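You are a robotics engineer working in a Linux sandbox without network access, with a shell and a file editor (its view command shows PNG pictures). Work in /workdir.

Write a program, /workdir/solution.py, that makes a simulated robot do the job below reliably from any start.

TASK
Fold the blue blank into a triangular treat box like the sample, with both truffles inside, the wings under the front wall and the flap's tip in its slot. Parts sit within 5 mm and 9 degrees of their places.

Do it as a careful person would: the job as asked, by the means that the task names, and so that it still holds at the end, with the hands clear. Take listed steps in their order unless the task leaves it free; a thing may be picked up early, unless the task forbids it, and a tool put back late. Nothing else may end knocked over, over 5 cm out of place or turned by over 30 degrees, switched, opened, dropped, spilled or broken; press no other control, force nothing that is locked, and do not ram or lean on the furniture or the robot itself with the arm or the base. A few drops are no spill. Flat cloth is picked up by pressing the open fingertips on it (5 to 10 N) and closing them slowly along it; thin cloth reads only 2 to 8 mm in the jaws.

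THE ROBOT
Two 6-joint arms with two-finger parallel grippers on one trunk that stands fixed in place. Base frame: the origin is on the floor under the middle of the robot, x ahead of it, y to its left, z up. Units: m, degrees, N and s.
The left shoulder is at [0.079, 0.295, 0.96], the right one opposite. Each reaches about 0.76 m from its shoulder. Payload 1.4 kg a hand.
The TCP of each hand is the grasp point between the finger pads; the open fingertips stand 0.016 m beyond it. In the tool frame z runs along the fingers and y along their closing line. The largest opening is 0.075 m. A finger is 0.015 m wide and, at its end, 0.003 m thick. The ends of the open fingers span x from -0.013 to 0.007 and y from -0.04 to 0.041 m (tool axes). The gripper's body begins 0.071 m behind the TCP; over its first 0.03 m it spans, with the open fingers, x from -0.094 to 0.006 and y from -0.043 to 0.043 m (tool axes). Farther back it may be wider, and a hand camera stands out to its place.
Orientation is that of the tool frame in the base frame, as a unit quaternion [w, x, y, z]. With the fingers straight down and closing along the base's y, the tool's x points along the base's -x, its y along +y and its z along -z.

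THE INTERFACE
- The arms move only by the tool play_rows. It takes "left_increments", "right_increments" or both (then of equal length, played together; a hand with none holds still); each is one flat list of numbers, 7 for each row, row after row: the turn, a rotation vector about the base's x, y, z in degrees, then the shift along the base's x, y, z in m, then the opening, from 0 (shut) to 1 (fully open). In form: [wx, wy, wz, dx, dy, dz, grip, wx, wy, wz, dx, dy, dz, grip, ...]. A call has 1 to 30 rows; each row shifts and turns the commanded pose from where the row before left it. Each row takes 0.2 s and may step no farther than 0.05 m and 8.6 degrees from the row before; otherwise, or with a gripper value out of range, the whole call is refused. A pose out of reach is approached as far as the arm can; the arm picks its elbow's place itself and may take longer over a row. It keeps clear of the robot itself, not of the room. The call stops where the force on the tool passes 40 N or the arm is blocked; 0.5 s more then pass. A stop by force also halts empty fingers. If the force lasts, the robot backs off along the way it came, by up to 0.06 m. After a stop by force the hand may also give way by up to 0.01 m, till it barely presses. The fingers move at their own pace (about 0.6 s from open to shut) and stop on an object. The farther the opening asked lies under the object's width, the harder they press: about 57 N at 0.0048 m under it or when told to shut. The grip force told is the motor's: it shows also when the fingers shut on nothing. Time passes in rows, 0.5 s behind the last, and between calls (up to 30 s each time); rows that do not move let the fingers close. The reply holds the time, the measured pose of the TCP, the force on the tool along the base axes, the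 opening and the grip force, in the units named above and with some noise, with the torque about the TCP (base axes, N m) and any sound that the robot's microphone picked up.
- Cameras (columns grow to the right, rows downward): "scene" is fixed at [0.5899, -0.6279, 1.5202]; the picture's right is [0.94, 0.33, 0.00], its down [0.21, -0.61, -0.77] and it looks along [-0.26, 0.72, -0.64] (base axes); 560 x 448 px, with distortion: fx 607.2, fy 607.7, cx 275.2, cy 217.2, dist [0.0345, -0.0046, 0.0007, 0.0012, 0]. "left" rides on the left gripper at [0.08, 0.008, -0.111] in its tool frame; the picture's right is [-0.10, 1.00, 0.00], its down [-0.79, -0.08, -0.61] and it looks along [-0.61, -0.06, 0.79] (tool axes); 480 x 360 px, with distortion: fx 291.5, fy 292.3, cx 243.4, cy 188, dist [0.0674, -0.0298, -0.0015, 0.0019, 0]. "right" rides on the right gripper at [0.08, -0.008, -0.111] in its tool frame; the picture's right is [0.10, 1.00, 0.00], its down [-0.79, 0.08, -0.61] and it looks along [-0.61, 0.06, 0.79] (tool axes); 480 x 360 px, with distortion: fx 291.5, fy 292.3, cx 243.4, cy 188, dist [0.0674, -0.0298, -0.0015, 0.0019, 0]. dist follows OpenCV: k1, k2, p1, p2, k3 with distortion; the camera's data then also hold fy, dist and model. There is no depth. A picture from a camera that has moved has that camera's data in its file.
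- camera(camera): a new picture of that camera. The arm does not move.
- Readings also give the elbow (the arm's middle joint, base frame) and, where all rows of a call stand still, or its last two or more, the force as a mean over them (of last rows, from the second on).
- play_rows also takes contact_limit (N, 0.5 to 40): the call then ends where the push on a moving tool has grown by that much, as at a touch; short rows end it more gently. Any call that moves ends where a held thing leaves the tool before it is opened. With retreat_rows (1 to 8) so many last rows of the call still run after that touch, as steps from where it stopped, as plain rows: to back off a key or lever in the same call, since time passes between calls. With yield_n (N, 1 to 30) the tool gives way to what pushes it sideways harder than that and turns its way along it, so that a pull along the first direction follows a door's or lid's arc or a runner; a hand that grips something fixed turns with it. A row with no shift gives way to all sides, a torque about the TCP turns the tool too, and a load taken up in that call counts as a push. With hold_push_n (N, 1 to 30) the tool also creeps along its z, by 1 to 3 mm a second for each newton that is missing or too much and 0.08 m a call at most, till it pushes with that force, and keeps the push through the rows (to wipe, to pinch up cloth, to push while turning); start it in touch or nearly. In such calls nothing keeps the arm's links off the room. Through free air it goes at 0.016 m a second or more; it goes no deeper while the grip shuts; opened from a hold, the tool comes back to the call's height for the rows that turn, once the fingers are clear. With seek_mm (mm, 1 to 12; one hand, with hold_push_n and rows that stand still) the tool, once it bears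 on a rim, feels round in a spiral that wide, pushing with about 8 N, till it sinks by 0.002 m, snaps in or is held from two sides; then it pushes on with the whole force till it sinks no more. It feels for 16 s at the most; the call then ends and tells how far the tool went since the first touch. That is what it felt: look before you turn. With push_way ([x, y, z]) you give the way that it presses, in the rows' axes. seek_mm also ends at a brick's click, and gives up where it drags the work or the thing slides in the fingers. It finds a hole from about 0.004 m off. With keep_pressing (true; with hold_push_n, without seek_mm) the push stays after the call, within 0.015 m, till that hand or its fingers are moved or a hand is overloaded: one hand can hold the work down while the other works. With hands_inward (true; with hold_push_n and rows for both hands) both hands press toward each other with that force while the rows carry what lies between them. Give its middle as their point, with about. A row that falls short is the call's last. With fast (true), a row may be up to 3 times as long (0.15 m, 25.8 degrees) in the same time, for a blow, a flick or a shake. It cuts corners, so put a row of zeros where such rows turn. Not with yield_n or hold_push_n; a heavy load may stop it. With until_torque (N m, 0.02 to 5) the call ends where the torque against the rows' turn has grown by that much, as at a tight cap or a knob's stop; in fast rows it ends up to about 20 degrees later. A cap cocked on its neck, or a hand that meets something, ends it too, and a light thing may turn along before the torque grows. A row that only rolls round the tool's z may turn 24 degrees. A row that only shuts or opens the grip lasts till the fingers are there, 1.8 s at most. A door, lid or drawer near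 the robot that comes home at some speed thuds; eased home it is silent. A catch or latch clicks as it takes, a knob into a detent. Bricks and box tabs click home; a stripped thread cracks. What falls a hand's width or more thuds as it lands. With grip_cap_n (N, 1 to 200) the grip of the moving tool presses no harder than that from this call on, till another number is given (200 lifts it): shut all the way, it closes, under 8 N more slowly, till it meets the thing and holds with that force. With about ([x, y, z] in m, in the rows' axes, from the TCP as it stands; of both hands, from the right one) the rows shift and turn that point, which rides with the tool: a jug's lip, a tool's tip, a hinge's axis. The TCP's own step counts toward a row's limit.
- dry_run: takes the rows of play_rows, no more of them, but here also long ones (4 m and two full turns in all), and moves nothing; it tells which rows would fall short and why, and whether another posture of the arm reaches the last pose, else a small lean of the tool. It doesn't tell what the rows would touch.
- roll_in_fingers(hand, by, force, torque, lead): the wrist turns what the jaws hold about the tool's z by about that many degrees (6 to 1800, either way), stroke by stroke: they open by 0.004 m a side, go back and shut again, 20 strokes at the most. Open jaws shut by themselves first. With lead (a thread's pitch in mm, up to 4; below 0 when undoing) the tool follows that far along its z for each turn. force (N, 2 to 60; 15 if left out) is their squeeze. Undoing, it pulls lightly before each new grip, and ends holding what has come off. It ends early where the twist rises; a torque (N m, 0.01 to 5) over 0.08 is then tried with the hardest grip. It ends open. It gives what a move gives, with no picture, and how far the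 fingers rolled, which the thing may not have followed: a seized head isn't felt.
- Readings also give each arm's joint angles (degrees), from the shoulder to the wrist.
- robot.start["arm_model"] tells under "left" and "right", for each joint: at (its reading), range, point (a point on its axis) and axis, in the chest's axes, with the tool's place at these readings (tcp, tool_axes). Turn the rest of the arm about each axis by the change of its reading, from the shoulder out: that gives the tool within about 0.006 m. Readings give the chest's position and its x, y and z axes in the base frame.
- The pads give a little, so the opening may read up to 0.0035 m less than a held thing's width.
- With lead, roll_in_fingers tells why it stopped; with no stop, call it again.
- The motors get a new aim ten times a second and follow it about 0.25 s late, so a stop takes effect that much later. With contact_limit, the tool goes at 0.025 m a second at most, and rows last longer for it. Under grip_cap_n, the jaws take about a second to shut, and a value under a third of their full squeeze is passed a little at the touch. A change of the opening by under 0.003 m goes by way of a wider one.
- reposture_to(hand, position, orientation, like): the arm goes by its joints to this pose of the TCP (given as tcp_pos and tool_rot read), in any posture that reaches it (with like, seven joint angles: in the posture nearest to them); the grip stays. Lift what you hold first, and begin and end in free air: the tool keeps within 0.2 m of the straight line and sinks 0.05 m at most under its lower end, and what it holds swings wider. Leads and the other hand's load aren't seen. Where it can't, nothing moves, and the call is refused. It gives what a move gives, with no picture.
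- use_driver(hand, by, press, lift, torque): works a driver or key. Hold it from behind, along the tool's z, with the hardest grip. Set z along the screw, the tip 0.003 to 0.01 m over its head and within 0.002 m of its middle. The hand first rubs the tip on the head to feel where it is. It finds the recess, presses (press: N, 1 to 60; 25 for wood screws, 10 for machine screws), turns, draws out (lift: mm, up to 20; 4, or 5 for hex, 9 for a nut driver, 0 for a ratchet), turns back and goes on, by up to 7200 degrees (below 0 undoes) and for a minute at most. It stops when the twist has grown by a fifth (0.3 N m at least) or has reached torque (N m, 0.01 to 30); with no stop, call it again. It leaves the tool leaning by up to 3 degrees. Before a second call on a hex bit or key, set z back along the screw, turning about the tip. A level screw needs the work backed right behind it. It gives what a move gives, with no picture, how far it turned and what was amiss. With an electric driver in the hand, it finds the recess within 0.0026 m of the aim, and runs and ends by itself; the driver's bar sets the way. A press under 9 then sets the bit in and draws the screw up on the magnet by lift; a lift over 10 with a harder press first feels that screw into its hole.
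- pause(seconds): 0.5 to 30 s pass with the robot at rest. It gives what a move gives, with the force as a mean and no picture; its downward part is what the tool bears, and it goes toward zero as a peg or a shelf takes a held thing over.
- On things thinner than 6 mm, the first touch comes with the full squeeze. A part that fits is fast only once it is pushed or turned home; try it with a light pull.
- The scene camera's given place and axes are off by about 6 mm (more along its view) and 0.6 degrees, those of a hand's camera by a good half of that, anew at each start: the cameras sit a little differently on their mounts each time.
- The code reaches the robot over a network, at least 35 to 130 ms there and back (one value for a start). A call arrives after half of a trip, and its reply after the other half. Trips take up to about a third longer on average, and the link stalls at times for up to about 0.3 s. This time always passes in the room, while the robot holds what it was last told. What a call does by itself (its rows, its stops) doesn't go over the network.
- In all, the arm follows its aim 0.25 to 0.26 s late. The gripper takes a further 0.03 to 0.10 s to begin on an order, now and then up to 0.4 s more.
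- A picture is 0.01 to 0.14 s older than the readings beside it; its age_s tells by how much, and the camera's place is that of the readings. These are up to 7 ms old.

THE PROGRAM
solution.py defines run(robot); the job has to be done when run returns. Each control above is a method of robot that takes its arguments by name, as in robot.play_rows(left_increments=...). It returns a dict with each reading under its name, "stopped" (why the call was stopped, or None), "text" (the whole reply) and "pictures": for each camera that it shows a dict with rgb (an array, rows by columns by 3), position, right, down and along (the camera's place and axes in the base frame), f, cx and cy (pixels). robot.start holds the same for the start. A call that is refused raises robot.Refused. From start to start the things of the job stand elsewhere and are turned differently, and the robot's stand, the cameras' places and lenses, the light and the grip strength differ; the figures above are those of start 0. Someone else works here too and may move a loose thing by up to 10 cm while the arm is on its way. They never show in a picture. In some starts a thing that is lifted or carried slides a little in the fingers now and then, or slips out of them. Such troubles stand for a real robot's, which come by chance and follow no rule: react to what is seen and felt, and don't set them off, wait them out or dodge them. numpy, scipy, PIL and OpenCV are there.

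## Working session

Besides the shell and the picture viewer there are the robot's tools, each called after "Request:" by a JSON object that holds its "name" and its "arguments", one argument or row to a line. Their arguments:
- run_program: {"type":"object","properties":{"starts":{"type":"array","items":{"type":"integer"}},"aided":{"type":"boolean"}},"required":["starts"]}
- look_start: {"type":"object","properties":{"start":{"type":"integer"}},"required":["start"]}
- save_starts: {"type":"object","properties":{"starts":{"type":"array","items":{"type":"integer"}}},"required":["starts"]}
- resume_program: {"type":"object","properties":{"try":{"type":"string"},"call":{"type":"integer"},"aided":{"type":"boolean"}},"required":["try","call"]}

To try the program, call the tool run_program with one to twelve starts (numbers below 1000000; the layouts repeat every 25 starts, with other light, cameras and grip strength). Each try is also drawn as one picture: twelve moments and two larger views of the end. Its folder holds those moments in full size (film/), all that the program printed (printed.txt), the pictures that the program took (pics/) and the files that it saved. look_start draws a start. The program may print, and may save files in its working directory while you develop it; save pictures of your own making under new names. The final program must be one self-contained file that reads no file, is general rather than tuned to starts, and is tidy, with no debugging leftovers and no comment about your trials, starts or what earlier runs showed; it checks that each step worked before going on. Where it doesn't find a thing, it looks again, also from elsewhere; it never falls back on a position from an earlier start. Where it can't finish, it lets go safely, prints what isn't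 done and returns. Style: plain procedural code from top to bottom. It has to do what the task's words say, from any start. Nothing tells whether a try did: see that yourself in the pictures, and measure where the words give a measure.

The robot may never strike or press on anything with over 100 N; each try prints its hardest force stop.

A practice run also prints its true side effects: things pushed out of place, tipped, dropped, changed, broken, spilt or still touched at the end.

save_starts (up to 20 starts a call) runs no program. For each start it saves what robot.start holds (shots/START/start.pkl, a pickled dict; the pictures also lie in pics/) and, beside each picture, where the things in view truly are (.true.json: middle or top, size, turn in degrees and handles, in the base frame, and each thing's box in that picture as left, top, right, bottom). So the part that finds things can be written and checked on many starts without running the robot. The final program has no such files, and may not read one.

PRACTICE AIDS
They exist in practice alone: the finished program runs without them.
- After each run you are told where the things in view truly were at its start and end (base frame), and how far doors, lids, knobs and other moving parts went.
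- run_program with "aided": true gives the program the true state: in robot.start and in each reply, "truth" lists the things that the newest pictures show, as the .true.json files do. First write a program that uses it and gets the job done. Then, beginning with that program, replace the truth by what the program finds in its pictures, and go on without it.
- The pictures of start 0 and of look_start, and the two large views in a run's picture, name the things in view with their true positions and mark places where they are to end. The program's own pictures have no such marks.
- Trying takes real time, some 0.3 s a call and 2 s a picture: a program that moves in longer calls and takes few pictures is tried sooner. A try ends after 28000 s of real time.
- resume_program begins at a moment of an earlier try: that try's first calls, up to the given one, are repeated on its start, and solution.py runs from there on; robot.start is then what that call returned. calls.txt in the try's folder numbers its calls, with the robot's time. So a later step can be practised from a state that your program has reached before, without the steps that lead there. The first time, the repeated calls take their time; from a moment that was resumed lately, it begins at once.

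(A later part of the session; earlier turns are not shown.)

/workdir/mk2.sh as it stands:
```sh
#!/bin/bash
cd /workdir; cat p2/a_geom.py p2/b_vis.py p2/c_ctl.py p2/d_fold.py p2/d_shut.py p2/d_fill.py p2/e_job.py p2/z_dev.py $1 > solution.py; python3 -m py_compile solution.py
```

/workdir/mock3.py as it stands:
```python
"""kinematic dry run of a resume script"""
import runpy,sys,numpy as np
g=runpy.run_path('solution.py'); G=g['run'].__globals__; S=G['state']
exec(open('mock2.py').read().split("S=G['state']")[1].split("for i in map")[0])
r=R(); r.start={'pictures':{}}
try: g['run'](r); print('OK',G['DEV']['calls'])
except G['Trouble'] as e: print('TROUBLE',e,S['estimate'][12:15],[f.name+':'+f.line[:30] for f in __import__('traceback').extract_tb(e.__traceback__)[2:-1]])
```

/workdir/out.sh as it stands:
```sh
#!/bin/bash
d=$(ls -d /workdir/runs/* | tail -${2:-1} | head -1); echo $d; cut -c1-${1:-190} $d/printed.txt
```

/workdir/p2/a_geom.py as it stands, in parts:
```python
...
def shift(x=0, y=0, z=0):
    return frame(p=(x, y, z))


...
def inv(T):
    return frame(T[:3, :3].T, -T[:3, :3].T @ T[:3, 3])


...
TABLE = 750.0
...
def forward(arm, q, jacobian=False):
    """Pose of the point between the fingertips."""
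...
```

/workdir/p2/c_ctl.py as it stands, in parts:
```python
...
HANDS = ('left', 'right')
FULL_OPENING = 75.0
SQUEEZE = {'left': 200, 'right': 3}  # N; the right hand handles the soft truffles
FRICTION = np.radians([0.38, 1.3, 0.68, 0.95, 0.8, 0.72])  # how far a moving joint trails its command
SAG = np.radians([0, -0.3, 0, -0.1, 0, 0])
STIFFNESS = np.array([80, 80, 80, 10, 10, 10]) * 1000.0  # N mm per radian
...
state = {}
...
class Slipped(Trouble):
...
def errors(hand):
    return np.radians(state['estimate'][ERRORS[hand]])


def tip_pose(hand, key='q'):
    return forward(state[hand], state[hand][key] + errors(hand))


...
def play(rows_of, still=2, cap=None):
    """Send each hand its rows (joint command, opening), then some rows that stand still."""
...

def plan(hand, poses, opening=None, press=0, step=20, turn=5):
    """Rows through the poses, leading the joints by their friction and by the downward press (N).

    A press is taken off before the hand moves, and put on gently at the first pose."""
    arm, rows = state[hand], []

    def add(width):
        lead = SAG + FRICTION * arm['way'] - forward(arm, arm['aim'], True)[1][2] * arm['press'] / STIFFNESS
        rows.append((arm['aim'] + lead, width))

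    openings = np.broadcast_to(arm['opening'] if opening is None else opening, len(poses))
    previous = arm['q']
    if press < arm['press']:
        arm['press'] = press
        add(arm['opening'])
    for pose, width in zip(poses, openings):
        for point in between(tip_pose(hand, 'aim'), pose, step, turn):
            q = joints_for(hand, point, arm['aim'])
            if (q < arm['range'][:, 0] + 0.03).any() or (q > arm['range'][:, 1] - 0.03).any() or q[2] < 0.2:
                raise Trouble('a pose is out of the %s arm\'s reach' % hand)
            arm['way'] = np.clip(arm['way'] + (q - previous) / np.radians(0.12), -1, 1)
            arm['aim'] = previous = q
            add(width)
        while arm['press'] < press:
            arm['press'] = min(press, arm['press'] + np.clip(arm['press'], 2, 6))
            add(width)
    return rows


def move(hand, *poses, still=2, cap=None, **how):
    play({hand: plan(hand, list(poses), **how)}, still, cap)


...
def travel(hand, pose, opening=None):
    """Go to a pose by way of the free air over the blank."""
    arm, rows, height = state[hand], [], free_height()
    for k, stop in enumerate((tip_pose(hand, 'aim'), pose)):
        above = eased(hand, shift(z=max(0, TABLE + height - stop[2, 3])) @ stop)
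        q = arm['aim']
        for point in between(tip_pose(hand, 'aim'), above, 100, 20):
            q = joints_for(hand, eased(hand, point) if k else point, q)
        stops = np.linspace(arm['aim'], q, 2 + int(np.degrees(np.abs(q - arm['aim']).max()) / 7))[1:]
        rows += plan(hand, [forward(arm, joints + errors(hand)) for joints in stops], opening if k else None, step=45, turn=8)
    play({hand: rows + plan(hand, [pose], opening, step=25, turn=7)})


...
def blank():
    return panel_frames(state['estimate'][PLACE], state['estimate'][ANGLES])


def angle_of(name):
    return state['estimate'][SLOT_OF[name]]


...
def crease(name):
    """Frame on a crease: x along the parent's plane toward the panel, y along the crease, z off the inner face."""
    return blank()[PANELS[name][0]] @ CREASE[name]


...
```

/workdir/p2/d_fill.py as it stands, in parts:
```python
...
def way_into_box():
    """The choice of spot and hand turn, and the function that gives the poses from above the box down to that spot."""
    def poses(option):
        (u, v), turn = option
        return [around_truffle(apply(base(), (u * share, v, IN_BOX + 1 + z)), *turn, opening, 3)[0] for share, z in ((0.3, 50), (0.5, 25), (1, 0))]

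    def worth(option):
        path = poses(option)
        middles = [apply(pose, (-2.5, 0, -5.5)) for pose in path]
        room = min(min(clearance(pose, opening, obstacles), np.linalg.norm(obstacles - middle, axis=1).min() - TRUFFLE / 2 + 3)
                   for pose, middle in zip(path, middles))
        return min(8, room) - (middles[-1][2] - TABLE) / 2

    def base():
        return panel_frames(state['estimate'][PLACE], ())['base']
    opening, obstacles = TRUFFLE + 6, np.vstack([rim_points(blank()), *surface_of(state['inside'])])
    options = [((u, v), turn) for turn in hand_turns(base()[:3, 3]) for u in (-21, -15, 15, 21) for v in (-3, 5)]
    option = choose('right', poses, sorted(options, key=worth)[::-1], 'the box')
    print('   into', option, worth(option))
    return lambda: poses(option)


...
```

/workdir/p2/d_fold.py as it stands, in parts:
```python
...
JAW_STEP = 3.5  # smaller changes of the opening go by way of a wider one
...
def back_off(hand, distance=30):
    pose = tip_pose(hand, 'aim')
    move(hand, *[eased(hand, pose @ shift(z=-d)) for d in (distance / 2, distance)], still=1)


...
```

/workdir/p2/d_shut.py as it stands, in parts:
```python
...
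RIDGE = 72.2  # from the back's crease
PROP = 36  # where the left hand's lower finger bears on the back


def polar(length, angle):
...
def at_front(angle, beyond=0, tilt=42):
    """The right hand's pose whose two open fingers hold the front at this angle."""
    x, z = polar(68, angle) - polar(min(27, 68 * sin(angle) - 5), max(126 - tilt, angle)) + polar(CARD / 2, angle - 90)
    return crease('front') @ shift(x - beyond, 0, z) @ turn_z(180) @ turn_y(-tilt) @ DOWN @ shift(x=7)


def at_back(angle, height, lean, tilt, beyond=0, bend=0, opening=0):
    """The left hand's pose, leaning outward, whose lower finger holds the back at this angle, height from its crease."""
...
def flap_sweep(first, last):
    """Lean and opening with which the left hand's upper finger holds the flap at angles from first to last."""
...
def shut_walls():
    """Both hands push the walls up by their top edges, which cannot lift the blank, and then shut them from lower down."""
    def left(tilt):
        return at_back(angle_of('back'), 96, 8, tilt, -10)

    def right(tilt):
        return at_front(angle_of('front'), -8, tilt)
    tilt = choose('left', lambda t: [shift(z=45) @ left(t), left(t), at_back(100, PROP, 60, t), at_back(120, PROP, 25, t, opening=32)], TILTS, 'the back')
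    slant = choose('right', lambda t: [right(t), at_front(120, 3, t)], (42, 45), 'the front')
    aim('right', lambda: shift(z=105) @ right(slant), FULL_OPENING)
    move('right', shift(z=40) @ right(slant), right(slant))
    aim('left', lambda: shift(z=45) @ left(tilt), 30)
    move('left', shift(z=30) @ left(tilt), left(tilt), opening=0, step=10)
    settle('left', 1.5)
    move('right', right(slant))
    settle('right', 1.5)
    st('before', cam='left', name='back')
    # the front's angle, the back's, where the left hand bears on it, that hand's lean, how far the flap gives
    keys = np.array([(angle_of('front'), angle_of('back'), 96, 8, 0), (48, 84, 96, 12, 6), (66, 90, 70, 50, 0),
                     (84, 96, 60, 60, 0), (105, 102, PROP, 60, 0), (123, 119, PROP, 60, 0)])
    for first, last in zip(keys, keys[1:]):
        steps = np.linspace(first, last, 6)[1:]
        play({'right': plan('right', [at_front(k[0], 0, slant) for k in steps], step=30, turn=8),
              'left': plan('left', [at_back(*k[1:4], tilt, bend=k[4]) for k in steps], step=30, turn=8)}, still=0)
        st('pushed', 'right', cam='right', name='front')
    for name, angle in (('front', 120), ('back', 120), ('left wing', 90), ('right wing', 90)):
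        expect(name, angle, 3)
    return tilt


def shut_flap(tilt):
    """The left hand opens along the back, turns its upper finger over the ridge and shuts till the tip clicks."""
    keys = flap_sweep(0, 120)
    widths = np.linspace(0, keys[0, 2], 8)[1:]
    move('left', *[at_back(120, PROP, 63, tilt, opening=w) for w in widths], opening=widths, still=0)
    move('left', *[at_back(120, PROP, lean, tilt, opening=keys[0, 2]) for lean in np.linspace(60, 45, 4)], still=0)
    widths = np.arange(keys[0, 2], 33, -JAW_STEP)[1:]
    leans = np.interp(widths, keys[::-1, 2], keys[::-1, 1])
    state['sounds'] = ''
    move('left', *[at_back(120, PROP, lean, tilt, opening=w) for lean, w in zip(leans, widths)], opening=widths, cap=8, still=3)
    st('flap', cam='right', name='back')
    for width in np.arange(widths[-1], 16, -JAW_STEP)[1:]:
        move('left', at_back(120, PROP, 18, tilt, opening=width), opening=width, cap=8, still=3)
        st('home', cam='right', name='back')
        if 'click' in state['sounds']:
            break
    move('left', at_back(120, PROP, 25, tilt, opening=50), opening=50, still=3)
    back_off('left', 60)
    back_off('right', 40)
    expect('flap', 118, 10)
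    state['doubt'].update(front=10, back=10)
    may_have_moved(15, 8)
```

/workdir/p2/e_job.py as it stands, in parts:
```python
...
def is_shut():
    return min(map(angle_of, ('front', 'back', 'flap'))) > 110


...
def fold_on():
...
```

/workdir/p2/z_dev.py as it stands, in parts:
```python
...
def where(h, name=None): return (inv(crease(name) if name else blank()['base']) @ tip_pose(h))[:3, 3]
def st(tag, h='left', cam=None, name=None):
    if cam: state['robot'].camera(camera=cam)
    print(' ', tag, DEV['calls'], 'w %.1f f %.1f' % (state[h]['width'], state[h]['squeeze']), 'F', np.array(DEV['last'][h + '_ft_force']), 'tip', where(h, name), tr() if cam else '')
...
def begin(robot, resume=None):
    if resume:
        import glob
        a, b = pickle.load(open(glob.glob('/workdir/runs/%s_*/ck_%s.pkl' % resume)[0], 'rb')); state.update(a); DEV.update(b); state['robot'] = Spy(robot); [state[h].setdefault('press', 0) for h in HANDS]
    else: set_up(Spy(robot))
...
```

Request:
{"name": "resume_program", "arguments": {
  "try": "runs/066_start3",
  "call": 192,
  "aided": true
}}

```text
start 3: the program crashed; ended at 621 s after 199 calls; force stops 0; side effects: none; picture: runs/068_start3/film.png
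truly, at the start (base frame, m): blue box blank middle [0.49, 0.089, 0.751], turned 5.0 degrees; gold truffle middle [0.424, -0.15, 0.764], turned -84.0 degrees; gold truffle middle [0.43, -0.208, 0.764], turned -84.0 degrees; ruler middle [0.42, -0.58, 0.751], turned -10.0 degrees; finished sample box middle [0.481, 0.365, 0.782], turned -120.0 degrees; blue box blank tip middle [0.476, 0.244, 0.751], turned to 0.0 degrees (shut 90.0, open 0.0); kitchen scale tare button middle [0.604, -0.615, 0.769], slid to -0.0 (shut 0.0, open 0.002); blue box blank flap middle [0.479, 0.213, 0.751], turned to 0.0 degrees (shut 120.0, open 0.0); long blue card offcut middle [0.611, 0.371, 0.75], its own corners [[0.585, 0.423, 0.75], [0.61, 0.332, 0.75], [0.636, 0.356, 0.75], [0.636, 0.356, 0.75]], 100% lying open; blue box blank back middle [0.484, 0.16, 0.751], turned to 0.0 degrees (shut 120.0, open 0.0); kitchen scale middle [0.69, -0.56, 0.759], turned -90.0 degrees; blue box blank left end middle [0.421, 0.083, 0.751], turned to 0.0 degrees (shut 90.0, open 0.0); truffle dish middle [0.427, -0.179, 0.754], turned -84.0 degrees
truly, at the end (base frame, m): blue box blank middle [0.487, 0.083, 0.751], turned -18.0 degrees; blue box blank flap middle [0.484, 0.073, 0.798], turned to 120.7 degrees (shut 120.0, open 0.0); blue box blank front middle [0.482, 0.066, 0.78], turned to 120.4 degrees (shut 120.0, open 0.0); blue box blank back middle [0.493, 0.099, 0.782], turned to 120.6 degrees (shut 120.0, open 0.0); blue box blank left end middle [0.441, 0.098, 0.77], turned to 93.4 degrees (shut 90.0, open 0.0); blue box blank right end middle [0.535, 0.068, 0.77], turned to 91.6 degrees (shut 90.0, open 0.0); base of the mint box middle [0.673, 0.093, 0.774], turned to -0.0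 degrees (shut 0.0, open 19.0); front of the mint box middle [0.696, 0.071, 0.78], turned to -0.0 degrees (shut 0.0, open 19.0); right front gusset of the mint box middle [0.697, 0.045, 0.767], turned to 0.0 degrees (shut 0.0, open -90.0); right back gusset of the mint box middle [0.693, 0.048, 0.75], turned to -0.1 degrees (shut 0.0, open 90.0); lid flap of the mint box middle [0.709, 0.066, 0.77], turned to -0.0 degrees (shut 0.0, open 130.0); taped front base flap of the blue box middle [0.699, 0.161, 0.77], turned to 0.1 degrees (shut 90.0, open 0.0); truffle dish middle [0.427, -0.179, 0.754], turned -84.0 degrees; ruler middle [0.42, -0.58, 0.751], turned -10.0 degrees; back base flap of the blue box middle [0.699, 0.194, 0.754], turned to -0.1 degrees (shut 90.0, open 0.0); right base tab of the blue box middle [0.725, 0.154, 0.774], turned to 90.0 degrees (shut 90.0, open 0.0)
truly, parts that move: blue box blank tip turns from 90 (shut) to 0 (open) degrees: 0 at the start, 0 to 172 on the way, 92.6 at the end; kitchen scale tare button slides from 0 (shut) to 2 (open) mm: -0 at the start, -0 to -0 on the way, -0 at the end; blue box blank flap turns from 120 (shut) to 0 (open) degrees: 0 at the start, -14 to 120.9 on the way, 120.7 at the end; blue box blank back turns from 120 (shut) to 0 (open) degrees: 0 at the start, 0 to 120.6 on the way, 120.6 at the end; blue box blank left end turns from 90 (shut) to 0 (open) degrees: 0 at the start, 0 to 98.3 on the way, 93.4 at the end; blue box blank left wing turns from 90 (shut) to 0 (open) degrees: 83.7 at the start, 83.4 to 88.9 on the way, 88 at the end; blue box blank right wing turns from 90 (shut) to 0 (open) degrees: 80.5 at the start, 80.4 to 90.3 on the way, 89 at the end; blue box blank right end turns from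 90 (shut) to 0 (open) degrees: 92 at the start, 91.5 to 92 on the way, 91.6 at the end
-203.   764. ] [array([ 431.9, -202.2,  764. ])] (9, 0, 0) [array([497.,  68., 761.]), array([ 430., -208.,  764.])]
  around 338 w 38.8 f 0.1 F [-2.3 -0.8  0.3] tip [  33.4 -290.7    7.8] T 476 76 -17 
  gripped 340 w 24.2 f 6.9 F [-1.8 -0.4  0.4] tip [  35.2 -289.8    8.9] T 476 76 -17 
Lr 343 True 113/124 b1.0  j [-0.4 -0.6  1.3] [476  86 -16] T 476 76 -17  
  over 346 w 24.2 f 7.2 F [-1.9 -1.3  1.5] tip [-7.6  5.8 31.7] T 476 76 -17 
  down 348 w 24.2 f 7.5 F [6.3 5.1 0.6] tip [-14.8  11.2  16.3] T 476 76 -17 
  released 350 w 32.2 f 0.0 F [4.2 1.1 0.1] tip [-15.   11.3  16.3] T 476 76 -17 
Lr 353 True 157/160 b1.0  j [-0.4  1.5 -1.2] [476  86 -16] T 476 76 -17  
   inside [array([22. , -3.4, 11. ]), array([-6.8, 15.3, 11. ])]
CHECKPOINT filled 353
Lr 356 True 108/127 b2.3  j [-0.8  1.8  0.6] [476  86 -16] T 476 76 -17  
Ll 359 True 89/92 b1.5  j [0.  1.9 0.6] [476  86 -16] T 476 76 -17  
  before 367 w 0.0 f 39.4 F [-0.1 -0.5 -2.3] tip [84.6 -1.2 75.6] T 476 76 -17 
  pushed 369 w 75.0 f 0.1 F [-1.1 -1.5 -2.5] tip [49.8 -0.2 19.1] T 479 83 -17 t1 front=40 back=87 flap=1
  pushed 371 w 75.0 f 0.1 F [-5.9 -4.9  1.4] tip [33.2 -0.8 31. ] T 482 92 -17 t1 front=49 back=100
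  pushed 373 w 75.0 f 0.0 F [-6.5 -5.7  0.9] tip [13.1 -0.3 36.8] T 488 105 -17 t1 front=55 back=120
  pushed 375 w 75.0 f 0.1 F [-6.2 -5.3  2.1] tip [-1.6  1.4 38.6] T 489 98 -17 front=75
  pushed 377 w 75.0 f 0.1 F [-7.1 -5.2  1. ] tip [-10.9  -0.6  28.5] T 488 90 -18 front=92
  flap 381 w 33.4 f 0.1 F [-1.5  2.1  1.5] tip [-30.4  -3.8  48.8] T 484 78 -18 front=118 back=116 flap=96 Rwing=87 Lwing=86
  home 383 w 30.4 f 0.0 F [-5.3  3.7  2.9] tip [-26.4  -3.   43.6] T 486 84 -18 back=121 flap=107
   !! 384 heard: click
  home 385 w 25.0 f 2.5 F [0.2 3.2 0.5] tip [-24.3  -4.9  45.8] T 487 82 -18 front=120 flap=121 Rwing=89 Lwing=88
Ll 391 True 69/74 b1.7  j [ -7.9 -11.7  -0.8] [486  94 -17] T 487 83 -18  ERR front-12 flap+5
Traceback (most recent call last):
  File "solution.py", line 1620, in run
    fold_on()
    ~~~~~~~^^
  File "solution.py", line 1538, in fold_on
    insist('shutting the box', is_shut, shut_box, 1)
    ~~~~~~^^^^^^^^^^^^^^^^^^^^^^^^^^^^^^^^^^^^^^^^^^
  File "solution.py", line 1382, in insist
    raise Trouble(what)
<run_path>.Trouble: shutting the box
```

```bash
cd /workdir
./out.sh 170 | head -95
```

```text
/workdir/runs/068_start3
CHECKPOINT wings 192
Ll 194 True 61/66 b1.9  j [-0.2 -2.   1.2] [494  87   4] T 493 76 4  
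  around 197 w 14.2 f 0.1 F [-4.   2.   1.3] tip [ -3.2 -11.   31.6] T 493 76 4 
  pinched 199 w 0.6 f 50.8 F [ 4.   0.  -0.3] tip [ -2.9 -10.4  32.2] T 496 76 4 Lend=92
Ll 204 True 180/180 b2.0  j [-1.7  4.3  0.2] [478  93 -27] T 479 83 -27 Lend=94 
Ll 206 True 124/128 b1.8  j [ 0.6 -1.1 -0.2] [478  93 -27] T 479 83 -27  
  around 209 w 14.4 f 0.1 F [-0.4 -0.2  2.4] tip [ -1.9 -10.9  32.2] T 479 83 -27 
  pinched 211 w 0.4 f 51.0 F [ 4.  -1.7  3.6] tip [ -2.2 -10.4  32.5] T 480 82 -27 
  tipped (54, 8, 12, -1) 213 w 0.4 f 51.4 F [-8.2 -0.5  1.2] tip [-53.   43.5  43. ] T 486 101 -19 t53 back=52 flap=1 Lend=96
Ll 218 True 146/146 b1.7  j [-2.3  3.9  0.8] [478  90 -20] T 481 80 -19 back=24 Lend=94 
Ll 220 True 100/100 b3.1  j [0.6 0.9 0. ] [479  89 -19] T 481 80 -19  
Ll 222 True 96/100 b1.8  j [-1.3  0.  -0.9] [479  89 -19] T 481 80 -19  
  around 228 w 16.4 f 0.0 F [4.3 1.7 0. ] tip [ 2.7  0.8 -1.6] T 481 80 -19 
  pinched 230 w 0.2 f 50.1 F [3.1 2.5 0.4] tip [ 2.7  0.8 -1.6] T 480 80 -20 t1 tip=18
  rolled 232 w 0.2 f 49.3 F [-5.4  1.6  5.1] tip [-19.3  -3.9 -24.2] T 475 64 -21 t22 back=22 flap=22 tip=107
Ll 237 True 103/105 b3.0  j [ 3.9 -1.9  1.1] [476  91 -20] T 478 79 -20 flap=7 tip=56 
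Ll 238 True 108/109 b0.9  j [-0.2  0.   0.3] [475  92 -20] T 478 79 -20  
Ll 240 True 93/94 b1.5  j [1.  0.1 0.4] [475  92 -20] T 478 79 -20  
  pinned 28 reach 178 245 w 36.8 f 0.2 F [-1.   1.1 11.6] tip [-21.2  -3.1 -41.5] 
  scooped 247 w 21.8 f 0.0 F [-6.1  0.1 10. ] tip [-24.9  -2.2 -39.7] T 479 82 -20 t25 flap=4 tip=172
Ll 251 True 74/76 b1.6  j [-0.3 -7.  -2. ] [478  96 -20] T 480 86 -19 back=20 tip=93 
Ll 252 True 79/81 b1.1  j [ 0.  -0.1  0.1] [478  96 -20] T 480 86 -19  
CHECKPOINT tip 252
Ll 254 True 92/94 b3.4  j [-0.1 -0.3 -0.5] [478  96 -20] T 480 86 -19  
  around 259 w 13.8 f 0.1 F [ 4.5 -0.2 -0.5] tip [ -2.7 -11.4  31.8] T 480 86 -19 
  pinched 261 w 0.4 f 49.3 F [ 4.9  0.2 -0.9] tip [ -1.9 -10.4  31.5] T 480 86 -19 
  tipped (66, 0, 45, 1) 263 w 0.4 f 48.9 F [-7.   6.5  0.7] tip [-46.6 -49.8  60.8] T 469 61 -19 t65 front=65 Lend=96
Ll 268 True 148/148 b2.0  j [-0.6  0.2 -0.4] [478  96 -20] T 480 87 -19 front=31 Lend=94 
CHECKPOINT front 268
Lr 271 True 154/155 b34.3  j [-6.9 14.4 -0. ] [477  93 -21] T 480 87 -19  
Lr 273 True 140/153 b2.4  j [-1.7 -2.1 -1.6] [481  99 -19] T 480 87 -19  
Lr 275 True 138/140 b2.8  j [ 1.8 -1.4  0.1] [480  97 -18] T 480 87 -19  
Lr 277 True 116/116 b2.6  j [-0.6  0.  -0.7] [480  97 -18] T 480 87 -19  
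  pinned 282 w 0.0 f 9.9 F [-4.7 -5.1 11.2] tip [ -1.1 -24.1  -1.4] T 480 89 -20 
Ll 284 True 51/52 b2.1  j [-1.  -0.4 -0.6] [480  96 -19] T 480 89 -20  
  before 290 w 0.0 f 36.6 F [-1.9  0.1 -0.3] tip [121.5  -0.9  30.5] T 481 89 -20 
  swept 292 w 0.0 f 36.9 F [ 4.2  4.8 -2.7] tip [-13.5   2.1  52.8] T 481 90 -20 back=109 flap=-14 tip=139
Ll 298 True 188/189 b2.4  j [ 0.6 10.4 -0.1] [478  90 -16] T 476 76 -17 back=55 flap=-1 tip=93 
CHECKPOINT back 298
Lr 301 True 165/166 b3.7  j [-0.6  4.8 -0.4] [478  88 -16] T 476 76 -17  
   inside []
   into ((15, -3), (20, -12, 75)) -2.793626141137281
   truffle [ 430.3 -142.2  764. ] [array([ 426.1, -142.2,  764. ])] (9, 0, 0) [array([ 424., -150.,  764.]), array([ 430., -208.,  764.])]
   truffle [ 426.1 -142.2  764. ] [array([ 425.5, -144. ,  764. ])] (9, 0, 0) [array([ 424., -150.,  764.]), array([ 430., -208.,  764.])]
  around 311 w 39.0 f 0.0 F [-0.4  0.7  2.1] tip [  11.9 -238.1    8.6] T 476 76 -17 
  gripped 313 w 24.0 f 5.0 F [ 0.  -0.6  4. ] tip [   9.4 -240.7    6.8] T 476 76 -17 
Lr 316 True 131/139 b1.1  j [ 1.5 -2.1  1.2] [477  87 -16] T 476 76 -17  
  over 319 w 24.0 f 5.2 F [-0.6  0.   3.3] tip [ 7.6 -1.  32. ] T 476 76 -17 
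  down 321 w 24.0 f 6.0 F [-7.7 -5.5  1.3] tip [13.4 -1.6 10.8] T 476 76 -17 
  released 323 w 32.0 f 0.0 F [-8.4 -7.   1.1] tip [14.  -0.8 11.6] T 476 76 -17 
Lr 326 True 158/161 b1.0  j [ 0.9  1.5 -1.8] [477  87 -16] T 476 76 -17  
   inside [array([21.4, -3.1, 11. ])]
   into ((-15, 5), (20, 0, 30)) -2.50349212533204
   truffle [ 436.8 -200.8  764. ] [array([ 433.7, -203. ,  764. ])] (9, 0, 0) [array([497.,  68., 761.]), array([ 430., -208.,  764.])]
   truffle [ 433.7 -203.   764. ] [array([ 431.9, -202.2,  764. ])] (9, 0, 0) [array([497.,  68., 761.]), array([ 430., -208.,  764.])]
  around 338 w 38.8 f 0.1 F [-2.3 -0.8  0.3] tip [  33.4 -290.7    7.8] T 476 76 -17 
  gripped 340 w 24.2 f 6.9 F [-1.8 -0.4  0.4] tip [  35.2 -289.8    8.9] T 476 76 -17 
Lr 343 True 113/124 b1.0  j [-0.4 -0.6  1.3] [476  86 -16] T 476 76 -17  
  over 346 w 24.2 f 7.2 F [-1.9 -1.3  1.5] tip [-7.6  5.8 31.7] T 476 76 -17 
  down 348 w 24.2 f 7.5 F [6.3 5.1 0.6] tip [-14.8  11.2  16.3] T 476 76 -17 
  released 350 w 32.2 f 0.0 F [4.2 1.1 0.1] tip [-15.   11.3  16.3] T 476 76 -17 
Lr 353 True 157/160 b1.0  j [-0.4  1.5 -1.2] [476  86 -16] T 476 76 -17  
   inside [array([22. , -3.4, 11. ]), array([-6.8, 15.3, 11. ])]
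CHECKPOINT filled 353
Lr 356 True 108/127 b2.3  j [-0.8  1.8  0.6] [476  86 -16] T 476 76 -17  
Ll 359 True 89/92 b1.5  j [0.  1.9 0.6] [476  86 -16] T 476 76 -17  
  before 367 w 0.0 f 39.4 F [-0.1 -0.5 -2.3] tip [84.6 -1.2 75.6] T 476 76 -17 
  pushed 369 w 75.0 f 0.1 F [-1.1 -1.5 -2.5] tip [49.8 -0.2 19.1] T 479 83 -17 t1 front=40 back=87 flap=1
  pushed 371 w 75.0 f 0.1 F [-5.9 -4.9  1.4] tip [33.2 -0.8 31. ] T 482 92 -17 t1 front=49 back=100
  pushed 373 w 75.0 f 0.0 F [-6.5 -5.7  0.9] tip [13.1 -0.3 36.8] T 488 105 -17 t1 front=55 back=120
  pushed 375 w 75.0 f 0.1 F [-6.2 -5.3  2.1] tip [-1.6  1.4 38.6] T 489 98 -17 front=75
  pushed 377 w 75.0 f 0.1 F [-7.1 -5.2  1. ] tip [-10.9  -0.6  28.5] T 488 90 -18 front=92
  flap 381 w 33.4 f 0.1 F [-1.5  2.1  1.5] tip [-30.4  -3.8  48.8] T 484 78 -18 front=118 back=116 flap=96 Rwing=87 Lwing=86
  home 383 w 30.4 f 0.0 F [-5.3  3.7  2.9] tip [-26.4  -3.   43.6] T 486 84 -18 back=121 flap=107
   !! 384 heard: click
  home 385 w 25.0 f 2.5 F [0.2 3.2 0.5] tip [-24.3  -4.9  45.8] T 487 82 -18 front=120 flap=121 Rwing=89 Lwing=88
Ll 391 True 69/74 b1.7  j [ -7.9 -11.7  -0.8] [486  94 -17] T 487 83 -18  ERR front-12 flap+5
Traceback (most recent call last):
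  File "solution.py", line 1620, in run
    fold_on()
    ~~~~~~~^^
  File "solution.py", line 1538, in fold_on
    insist('shutting the box', is_shut, shut_box, 1)
    ~~~~~~^^^^^^^^^^^^^^^^^^^^^^^^^^^^^^^^^^^^^^^^^^
  File "solution.py", line 1382, in insist
    raise Trouble(what)
<run_path>.Trouble: shutting the box
```

View /workdir/runs/068_start3/film.png

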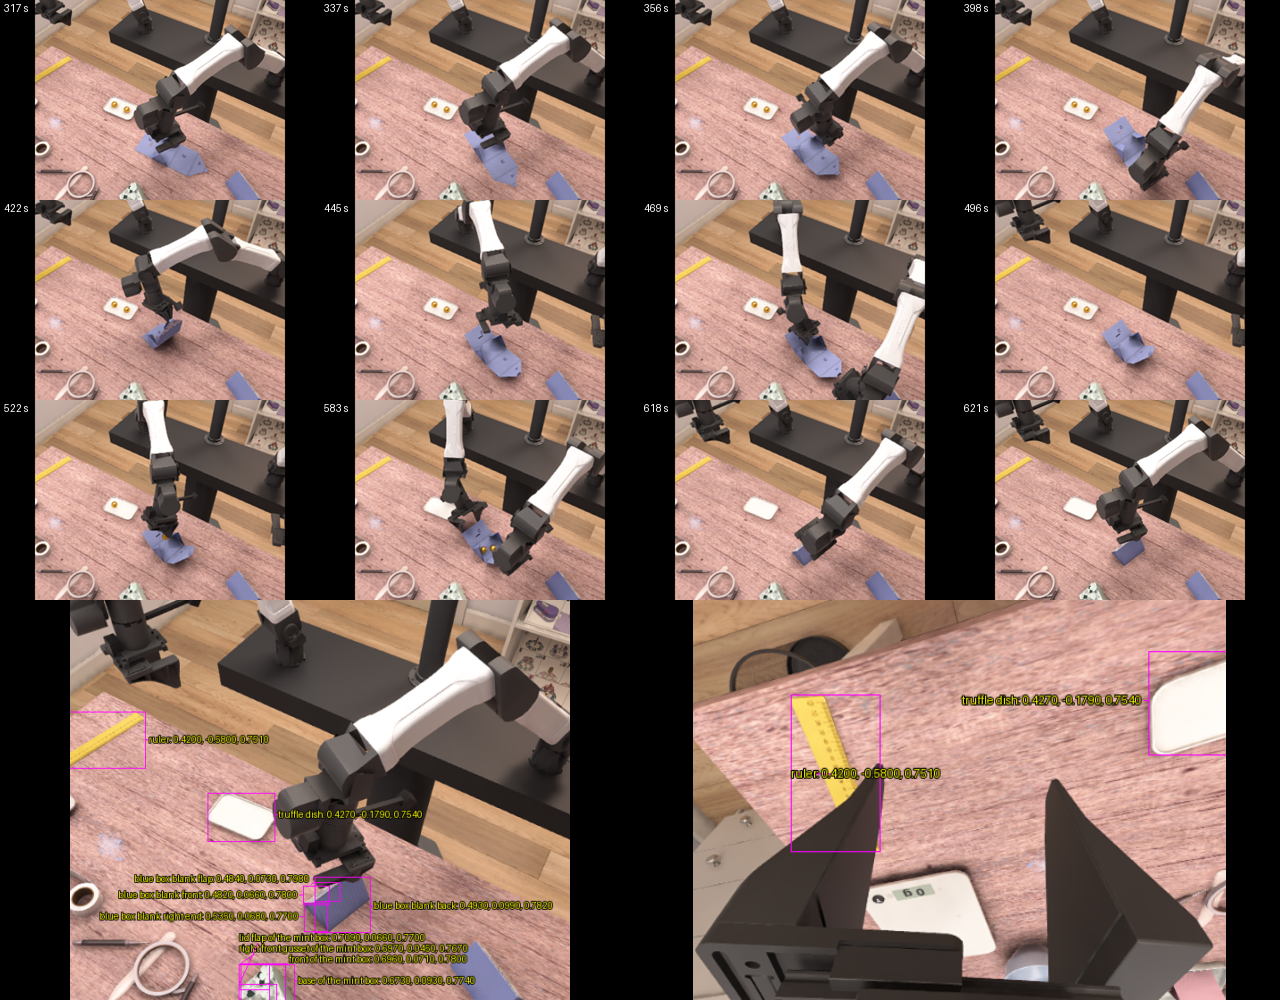

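```bash
cd /workdir && python - <<'E'
s=open('p2/c_ctl.py').read()
s=s.replace("'right': 3}","'right': 1.5}")
s=s.replace("def plan(hand, poses, opening=None, press=0, step=20, turn=5):","def plan(hand, poses, opening=None, press=0, push=(0, 0, 0), step=20, turn=5):")
s=s.replace('"""Rows through the poses, leading the joints by their friction and by the downward press (N).','"""Rows through the poses, leading the joints by their friction, a downward press and any other push (N).')
s=s.replace("        lead = SAG + FRICTION * arm['way'] - forward(arm, arm['aim'], True)[1][2] * arm['press'] / STIFFNESS\n",
"        force = np.add(push, (0, 0, -arm['press']))\n        lead = SAG + FRICTION * arm['way'] + force @ forward(arm, arm['aim'], True)[1][:3] / STIFFNESS\n")
s=s.replace("""        rows += plan(hand, [forward(arm, joints + errors(hand)) for joints in stops], opening if k else None, step=45, turn=8)
""","""        poses = [forward(arm, joints + errors(hand)) for joints in stops]
        poses = [shift(z=k * max(0, TABLE + height - point[2, 3])) @ point for point in poses]
        rows += plan(hand, poses, opening if k else None, step=45, turn=8)
""")
open('p2/c_ctl.py','w').write(s)

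s=open('p2/d_fill.py').read()
s=s.replace("for v in (-3, 5)]","for v in (-8, -2)]")
open('p2/d_fill.py','w').write(s)

s=open('p2/d_shut.py').read()
a=s.index("    # the front's angle, the back's"); b=s.index("    for name, angle in (('front', 120)")
s=s[:a]+'''    # the front's angle, the back's, where the left hand bears on it, that hand's lean, how far the flap gives, the push
    keys = np.array([(angle_of('front'), angle_of('back'), 96, 8, 0, 0), (38, 86, 96, 12, 6, 0), (50, 95, 70, 50, 0, 0.4),
                     (72, 102, 45, 60, 0, 0.9), (100, 110, PROP, 60, 0, 1.5), (120, 120, PROP, 60, 0, BRACE)])
    across = blank()['base'][:3, 1]
    for first, last in zip(keys, keys[1:]):
        rows = {hand: [] for hand in HANDS}
        for front, *back, bend, push in np.linspace(first, last, 7)[1:]:
            rows['right'] += plan('right', [at_front(front, 0, slant)], push=push * across, step=30, turn=8)
            rows['left'] += plan('left', [at_back(*back, tilt, bend=bend)], push=-push * across, step=30, turn=8)
        play(rows, still=0)
        st('pushed L %s %s R %s' % (where('left', 'back'), (inv(crease('back')) @ tip_pose('left', 'aim'))[:3, 3], (inv(crease('front')) @ tip_pose('right', 'aim'))[:3, 3]), 'right', cam='right', name='front')
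'''+s[b:]
s=s.replace("PROP = 36  # where the left hand's lower finger bears on the back\n","PROP = 36  # where the left hand's lower finger bears on the back\nBRACE = 2.5  # N with which the hands hold the walls shut\n")
a=s.index("    keys = flap_sweep(0, 120)"); b=s.index("    back_off('left', 60)\n    back_off('right', 40)")
s=s[:a]+'''    def turn_to(leans, widths, still, push=BRACE):
        poses = [at_back(120, PROP, lean, tilt, opening=width) for lean, width in zip(leans, widths)]
        move('left', *poses, opening=widths, push=-push * blank()['base'][:3, 1], still=still, cap=8)
    keys = flap_sweep(0, 120)
    turn_to([63] * 7 + [60, 55, 50, 45], np.minimum(np.arange(1, 12) / 7, 1) * keys[0, 2], 2)
    st('spread', cam='right', name='back')
    widths = np.arange(keys[0, 2], 33, -JAW_STEP)[1:]
    state['sounds'] = ''
    turn_to(np.interp(widths, keys[::-1, 2], keys[::-1, 1]), widths, 3)
    st('flap', cam='right', name='back')
    for width in np.arange(widths[-1], 16, -JAW_STEP)[1:]:
        turn_to([18], [width], 3, BRACE / 2)
        st('home', cam='right', name='back')
        if 'click' in state['sounds']:
            break
    move('right', tip_pose('right', 'aim'), still=0)
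    turn_to([25], [50], 3, 0)
'''+s[b:]
open('p2/d_shut.py','w').write(s)
s=open('p2/e_job.py').read()
s=s.replace("    return min(map(angle_of, ('front', 'back', 'flap'))) > 110","    return angle_of('back') > 110 and angle_of('flap') > 105")
open('p2/e_job.py','w').write(s)
E
cat > e26.py <<'E'
def run(robot):
    begin(robot, ('068', 'back'))
    fold_on()
E
./mk2.sh e26.py; python mock3.py
```

```text
box:((-15,-2),(20,12,45)) box:((-15,-2),(20,12,45)) back:8 front:42 OK 349
```

Request:
{"name": "resume_program", "arguments": {
  "try": "runs/068_start3",
  "call": 298,
  "aided": true
}}

```text
start 3: the program crashed; ended at 636 s after 102 calls; force stops 0; side effects: none; picture: runs/069_start3/film.png
truly, at the start (base frame, m): blue box blank middle [0.49, 0.089, 0.751], turned 5.0 degrees; gold truffle middle [0.424, -0.15, 0.764], turned -84.0 degrees; gold truffle middle [0.43, -0.208, 0.764], turned -84.0 degrees; ruler middle [0.42, -0.58, 0.751], turned -10.0 degrees; finished sample box middle [0.481, 0.365, 0.782], turned -120.0 degrees; blue box blank tip middle [0.476, 0.244, 0.751], turned to 0.0 degrees (shut 90.0, open 0.0); kitchen scale tare button middle [0.604, -0.615, 0.769], slid to -0.0 (shut 0.0, open 0.002); blue box blank flap middle [0.479, 0.213, 0.751], turned to 0.0 degrees (shut 120.0, open 0.0); long blue card offcut middle [0.611, 0.371, 0.75], its own corners [[0.585, 0.423, 0.75], [0.61, 0.332, 0.75], [0.636, 0.356, 0.75], [0.636, 0.356, 0.75]], 100% lying open; blue box blank back middle [0.484, 0.16, 0.751], turned to 0.0 degrees (shut 120.0, open 0.0); kitchen scale middle [0.69, -0.56, 0.759], turned -90.0 degrees; blue box blank left end middle [0.421, 0.083, 0.751], turned to 0.0 degrees (shut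 90.0, open 0.0); truffle dish middle [0.427, -0.179, 0.754], turned -84.0 degrees
truly, at the end (base frame, m): blue box blank flap middle [0.479, 0.075, 0.799], turned to 120.9 degrees (shut 120.0, open 0.0); blue box blank back middle [0.486, 0.1, 0.782], turned to 119.8 degrees (shut 120.0, open 0.0); blue box blank front middle [0.476, 0.067, 0.78], turned to 120.4 degrees (shut 120.0, open 0.0); blue box blank left end middle [0.435, 0.099, 0.77], turned to 93.6 degrees (shut 90.0, open 0.0); blue box blank right end middle [0.529, 0.07, 0.77], turned to 91.6 degrees (shut 90.0, open 0.0); base of the mint box middle [0.673, 0.093, 0.774], turned to -0.0 degrees (shut 0.0, open 19.0); front of the mint box middle [0.696, 0.071, 0.78], turned to -0.0 degrees (shut 0.0, open 19.0); ruler middle [0.42, -0.58, 0.751], turned -10.0 degrees; right front gusset of the mint box middle [0.697, 0.045, 0.767], turned to 0.0 degrees (shut 0.0, open -90.0); taped front base flap of the blue box middle [0.699, 0.161, 0.77], turned to 0.1 degrees (shut 90.0, open 0.0); right back gusset of the mint box middle [0.693, 0.048, 0.75], turned to -0.1 degrees (shut 0.0, open 90.0); lid flap of the mint box middle [0.709, 0.066, 0.77], turned to -0.0 degrees (shut 0.0, open 130.0); finished sample box middle [0.481, 0.365, 0.782], turned -120.0 degrees; back base flap of the blue box middle [0.699, 0.194, 0.754], turned to -0.1 degrees (shut 90.0, open 0.0); right base tab of the blue box middle [0.725, 0.154, 0.774], turned to 90.0 degrees (shut 90.0, open 0.0); truffle dish middle [0.427, -0.179, 0.754], turned -84.0 degrees
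truly, parts that move: blue box blank tip turns from 90 (shut) to 0 (open) degrees: 0 at the start, 0 to 172 on the way, 92.6 at the end; kitchen scale tare button slides from 0 (shut) to 2 (open) mm: -0 at the start, -0 to -0 on the way, -0 at the end; blue box blank flap turns from 120 (shut) to 0 (open) degrees: 0 at the start, -14 to 121.1 on the way, 120.9 at the end; blue box blank back turns from 120 (shut) to 0 (open) degrees: 0 at the start, 0 to 120.6 on the way, 119.8 at the end; blue box blank left end turns from 90 (shut) to 0 (open) degrees: 0 at the start, 0 to 98.3 on the way, 93.6 at the end; blue box blank left wing turns from 90 (shut) to 0 (open) degrees: 83.7 at the start, 83.4 to 88.4 on the way, 88 at the end; blue box blank right wing turns from 90 (shut) to 0 (open) degrees: 80.5 at the start, 80.4 to 89.5 on the way, 89.1 at the end; blue box blank right end turns from 90 (shut) to 0 (open) degrees: 92 at the start, 91.5 to 92 on the way, 91.6 at the end
 [ 1.3  0.9 -1.3] [477  87 -16] T 475 77 -17  
   inside [array([-3.4,  6.9, 11. ]), array([14.4,  6.3, 11. ])]
CHECKPOINT filled 359
Lr 362 True 112/134 b2.1  j [-1.   1.8  0.9] [477  87 -16] T 475 77 -17  
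Ll 365 True 89/92 b1.5  j [0.7 1.8 0.5] [476  87 -16] T 475 77 -17  
  before 374 w 0.0 f 39.3 F [ 2.1 -2.   0.4] tip [84.8 -3.3 75.7] T 475 77 -17 
  pushed L [ 7.3  2.4 93.3] [ 8.9  0.  96.2] R [56.4 -0.   9.7] 376 w 75.0 f 0.0 F [-4.9 -4.1  1.7] tip [59.3 -1.1  7.1] T 476 80 -17 front=33 back=88 flap=1
  pushed L [-0.5  1.7 67.4] [-3.6  0.  69.9] R [46.7 -0.  20.1] 378 w 75.0 f 0.1 F [-1.1 -1.6 -3.4] tip [47.1 -0.9 17.1] T 478 85 -17 t1 front=42 back=101
  pushed L [-10.    3.1  50.6] [-7.7  0.  44.4] R [24.1 -0.  32.9] 380 w 75.0 f 0.1 F [-6.8 -3.9  1.1] tip [21.7 -0.1 36.7] T 481 93 -17 front=60 back=120
  pushed L [-13.3  -1.9  48.3] [-11.1   0.   34.3] R [-1.2 -0.  35.8] 382 w 75.0 f 0.0 F [-7.2 -5.9  0.9] tip [-5.4 -0.2 40.4] T 484 90 -17 front=86
  pushed L [-20.8  -3.5  46.3] [-17.4   0.   31.6] R [-14.6  -0.   31.2] 384 w 75.0 f 0.1 F [-6.7 -5.9  1.8] tip [-21.1  -1.9  37.7] T 483 82 -17 front=113 Rwing=85
  spread 386 w 58.0 f 0.0 F [7.2 2.2 0.3] tip [-40.3  -1.2  60. ] T 480 78 -14 t1 front=120 flap=23 Rwing=89 Lwing=88
  flap 388 w 34.2 f 0.1 F [ 2.3  2.1 -2.1] tip [-36.1  -0.3  43.8] T 478 77 -17 front=119 flap=102 Rwing=88 Lwing=86
  home 390 w 30.6 f 0.9 F [-7.4  6.1  1.5] tip [-27.5  -0.8  41.3] T 481 84 -18 flap=113
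   !! 391 heard: click
  home 392 w 26.0 f 46.5 F [2.2 2.8 6. ] tip [-27.   -2.4  40.2] T 481 83 -17 front=121 flap=121 Rwing=90 Lwing=88
   STOP 393 stopped in row 1 (left hand): the held thing left the tool; the comman 0.0304 4.3
shutting the box: the arm was stopped in row 1 (left hand): the held thing left the tool; the commanded pose is now the measured one
Ll 400 True 68/85 b1.8 x2 j [ -3.8 -10.4  -0.8] [482  96 -16] T 481 84 -17  ERR front-12 flap-124
Traceback (most recent call last):
  File "solution.py", line 1628, in run
    fold_on()
    ~~~~~~~^^
  File "solution.py", line 1547, in fold_on
    insist('shutting the box', is_shut, shut_box, 1)
    ~~~~~~^^^^^^^^^^^^^^^^^^^^^^^^^^^^^^^^^^^^^^^^^^
  File "solution.py", line 1391, in insist
    raise Trouble(what)
<run_path>.Trouble: shutting the box
```

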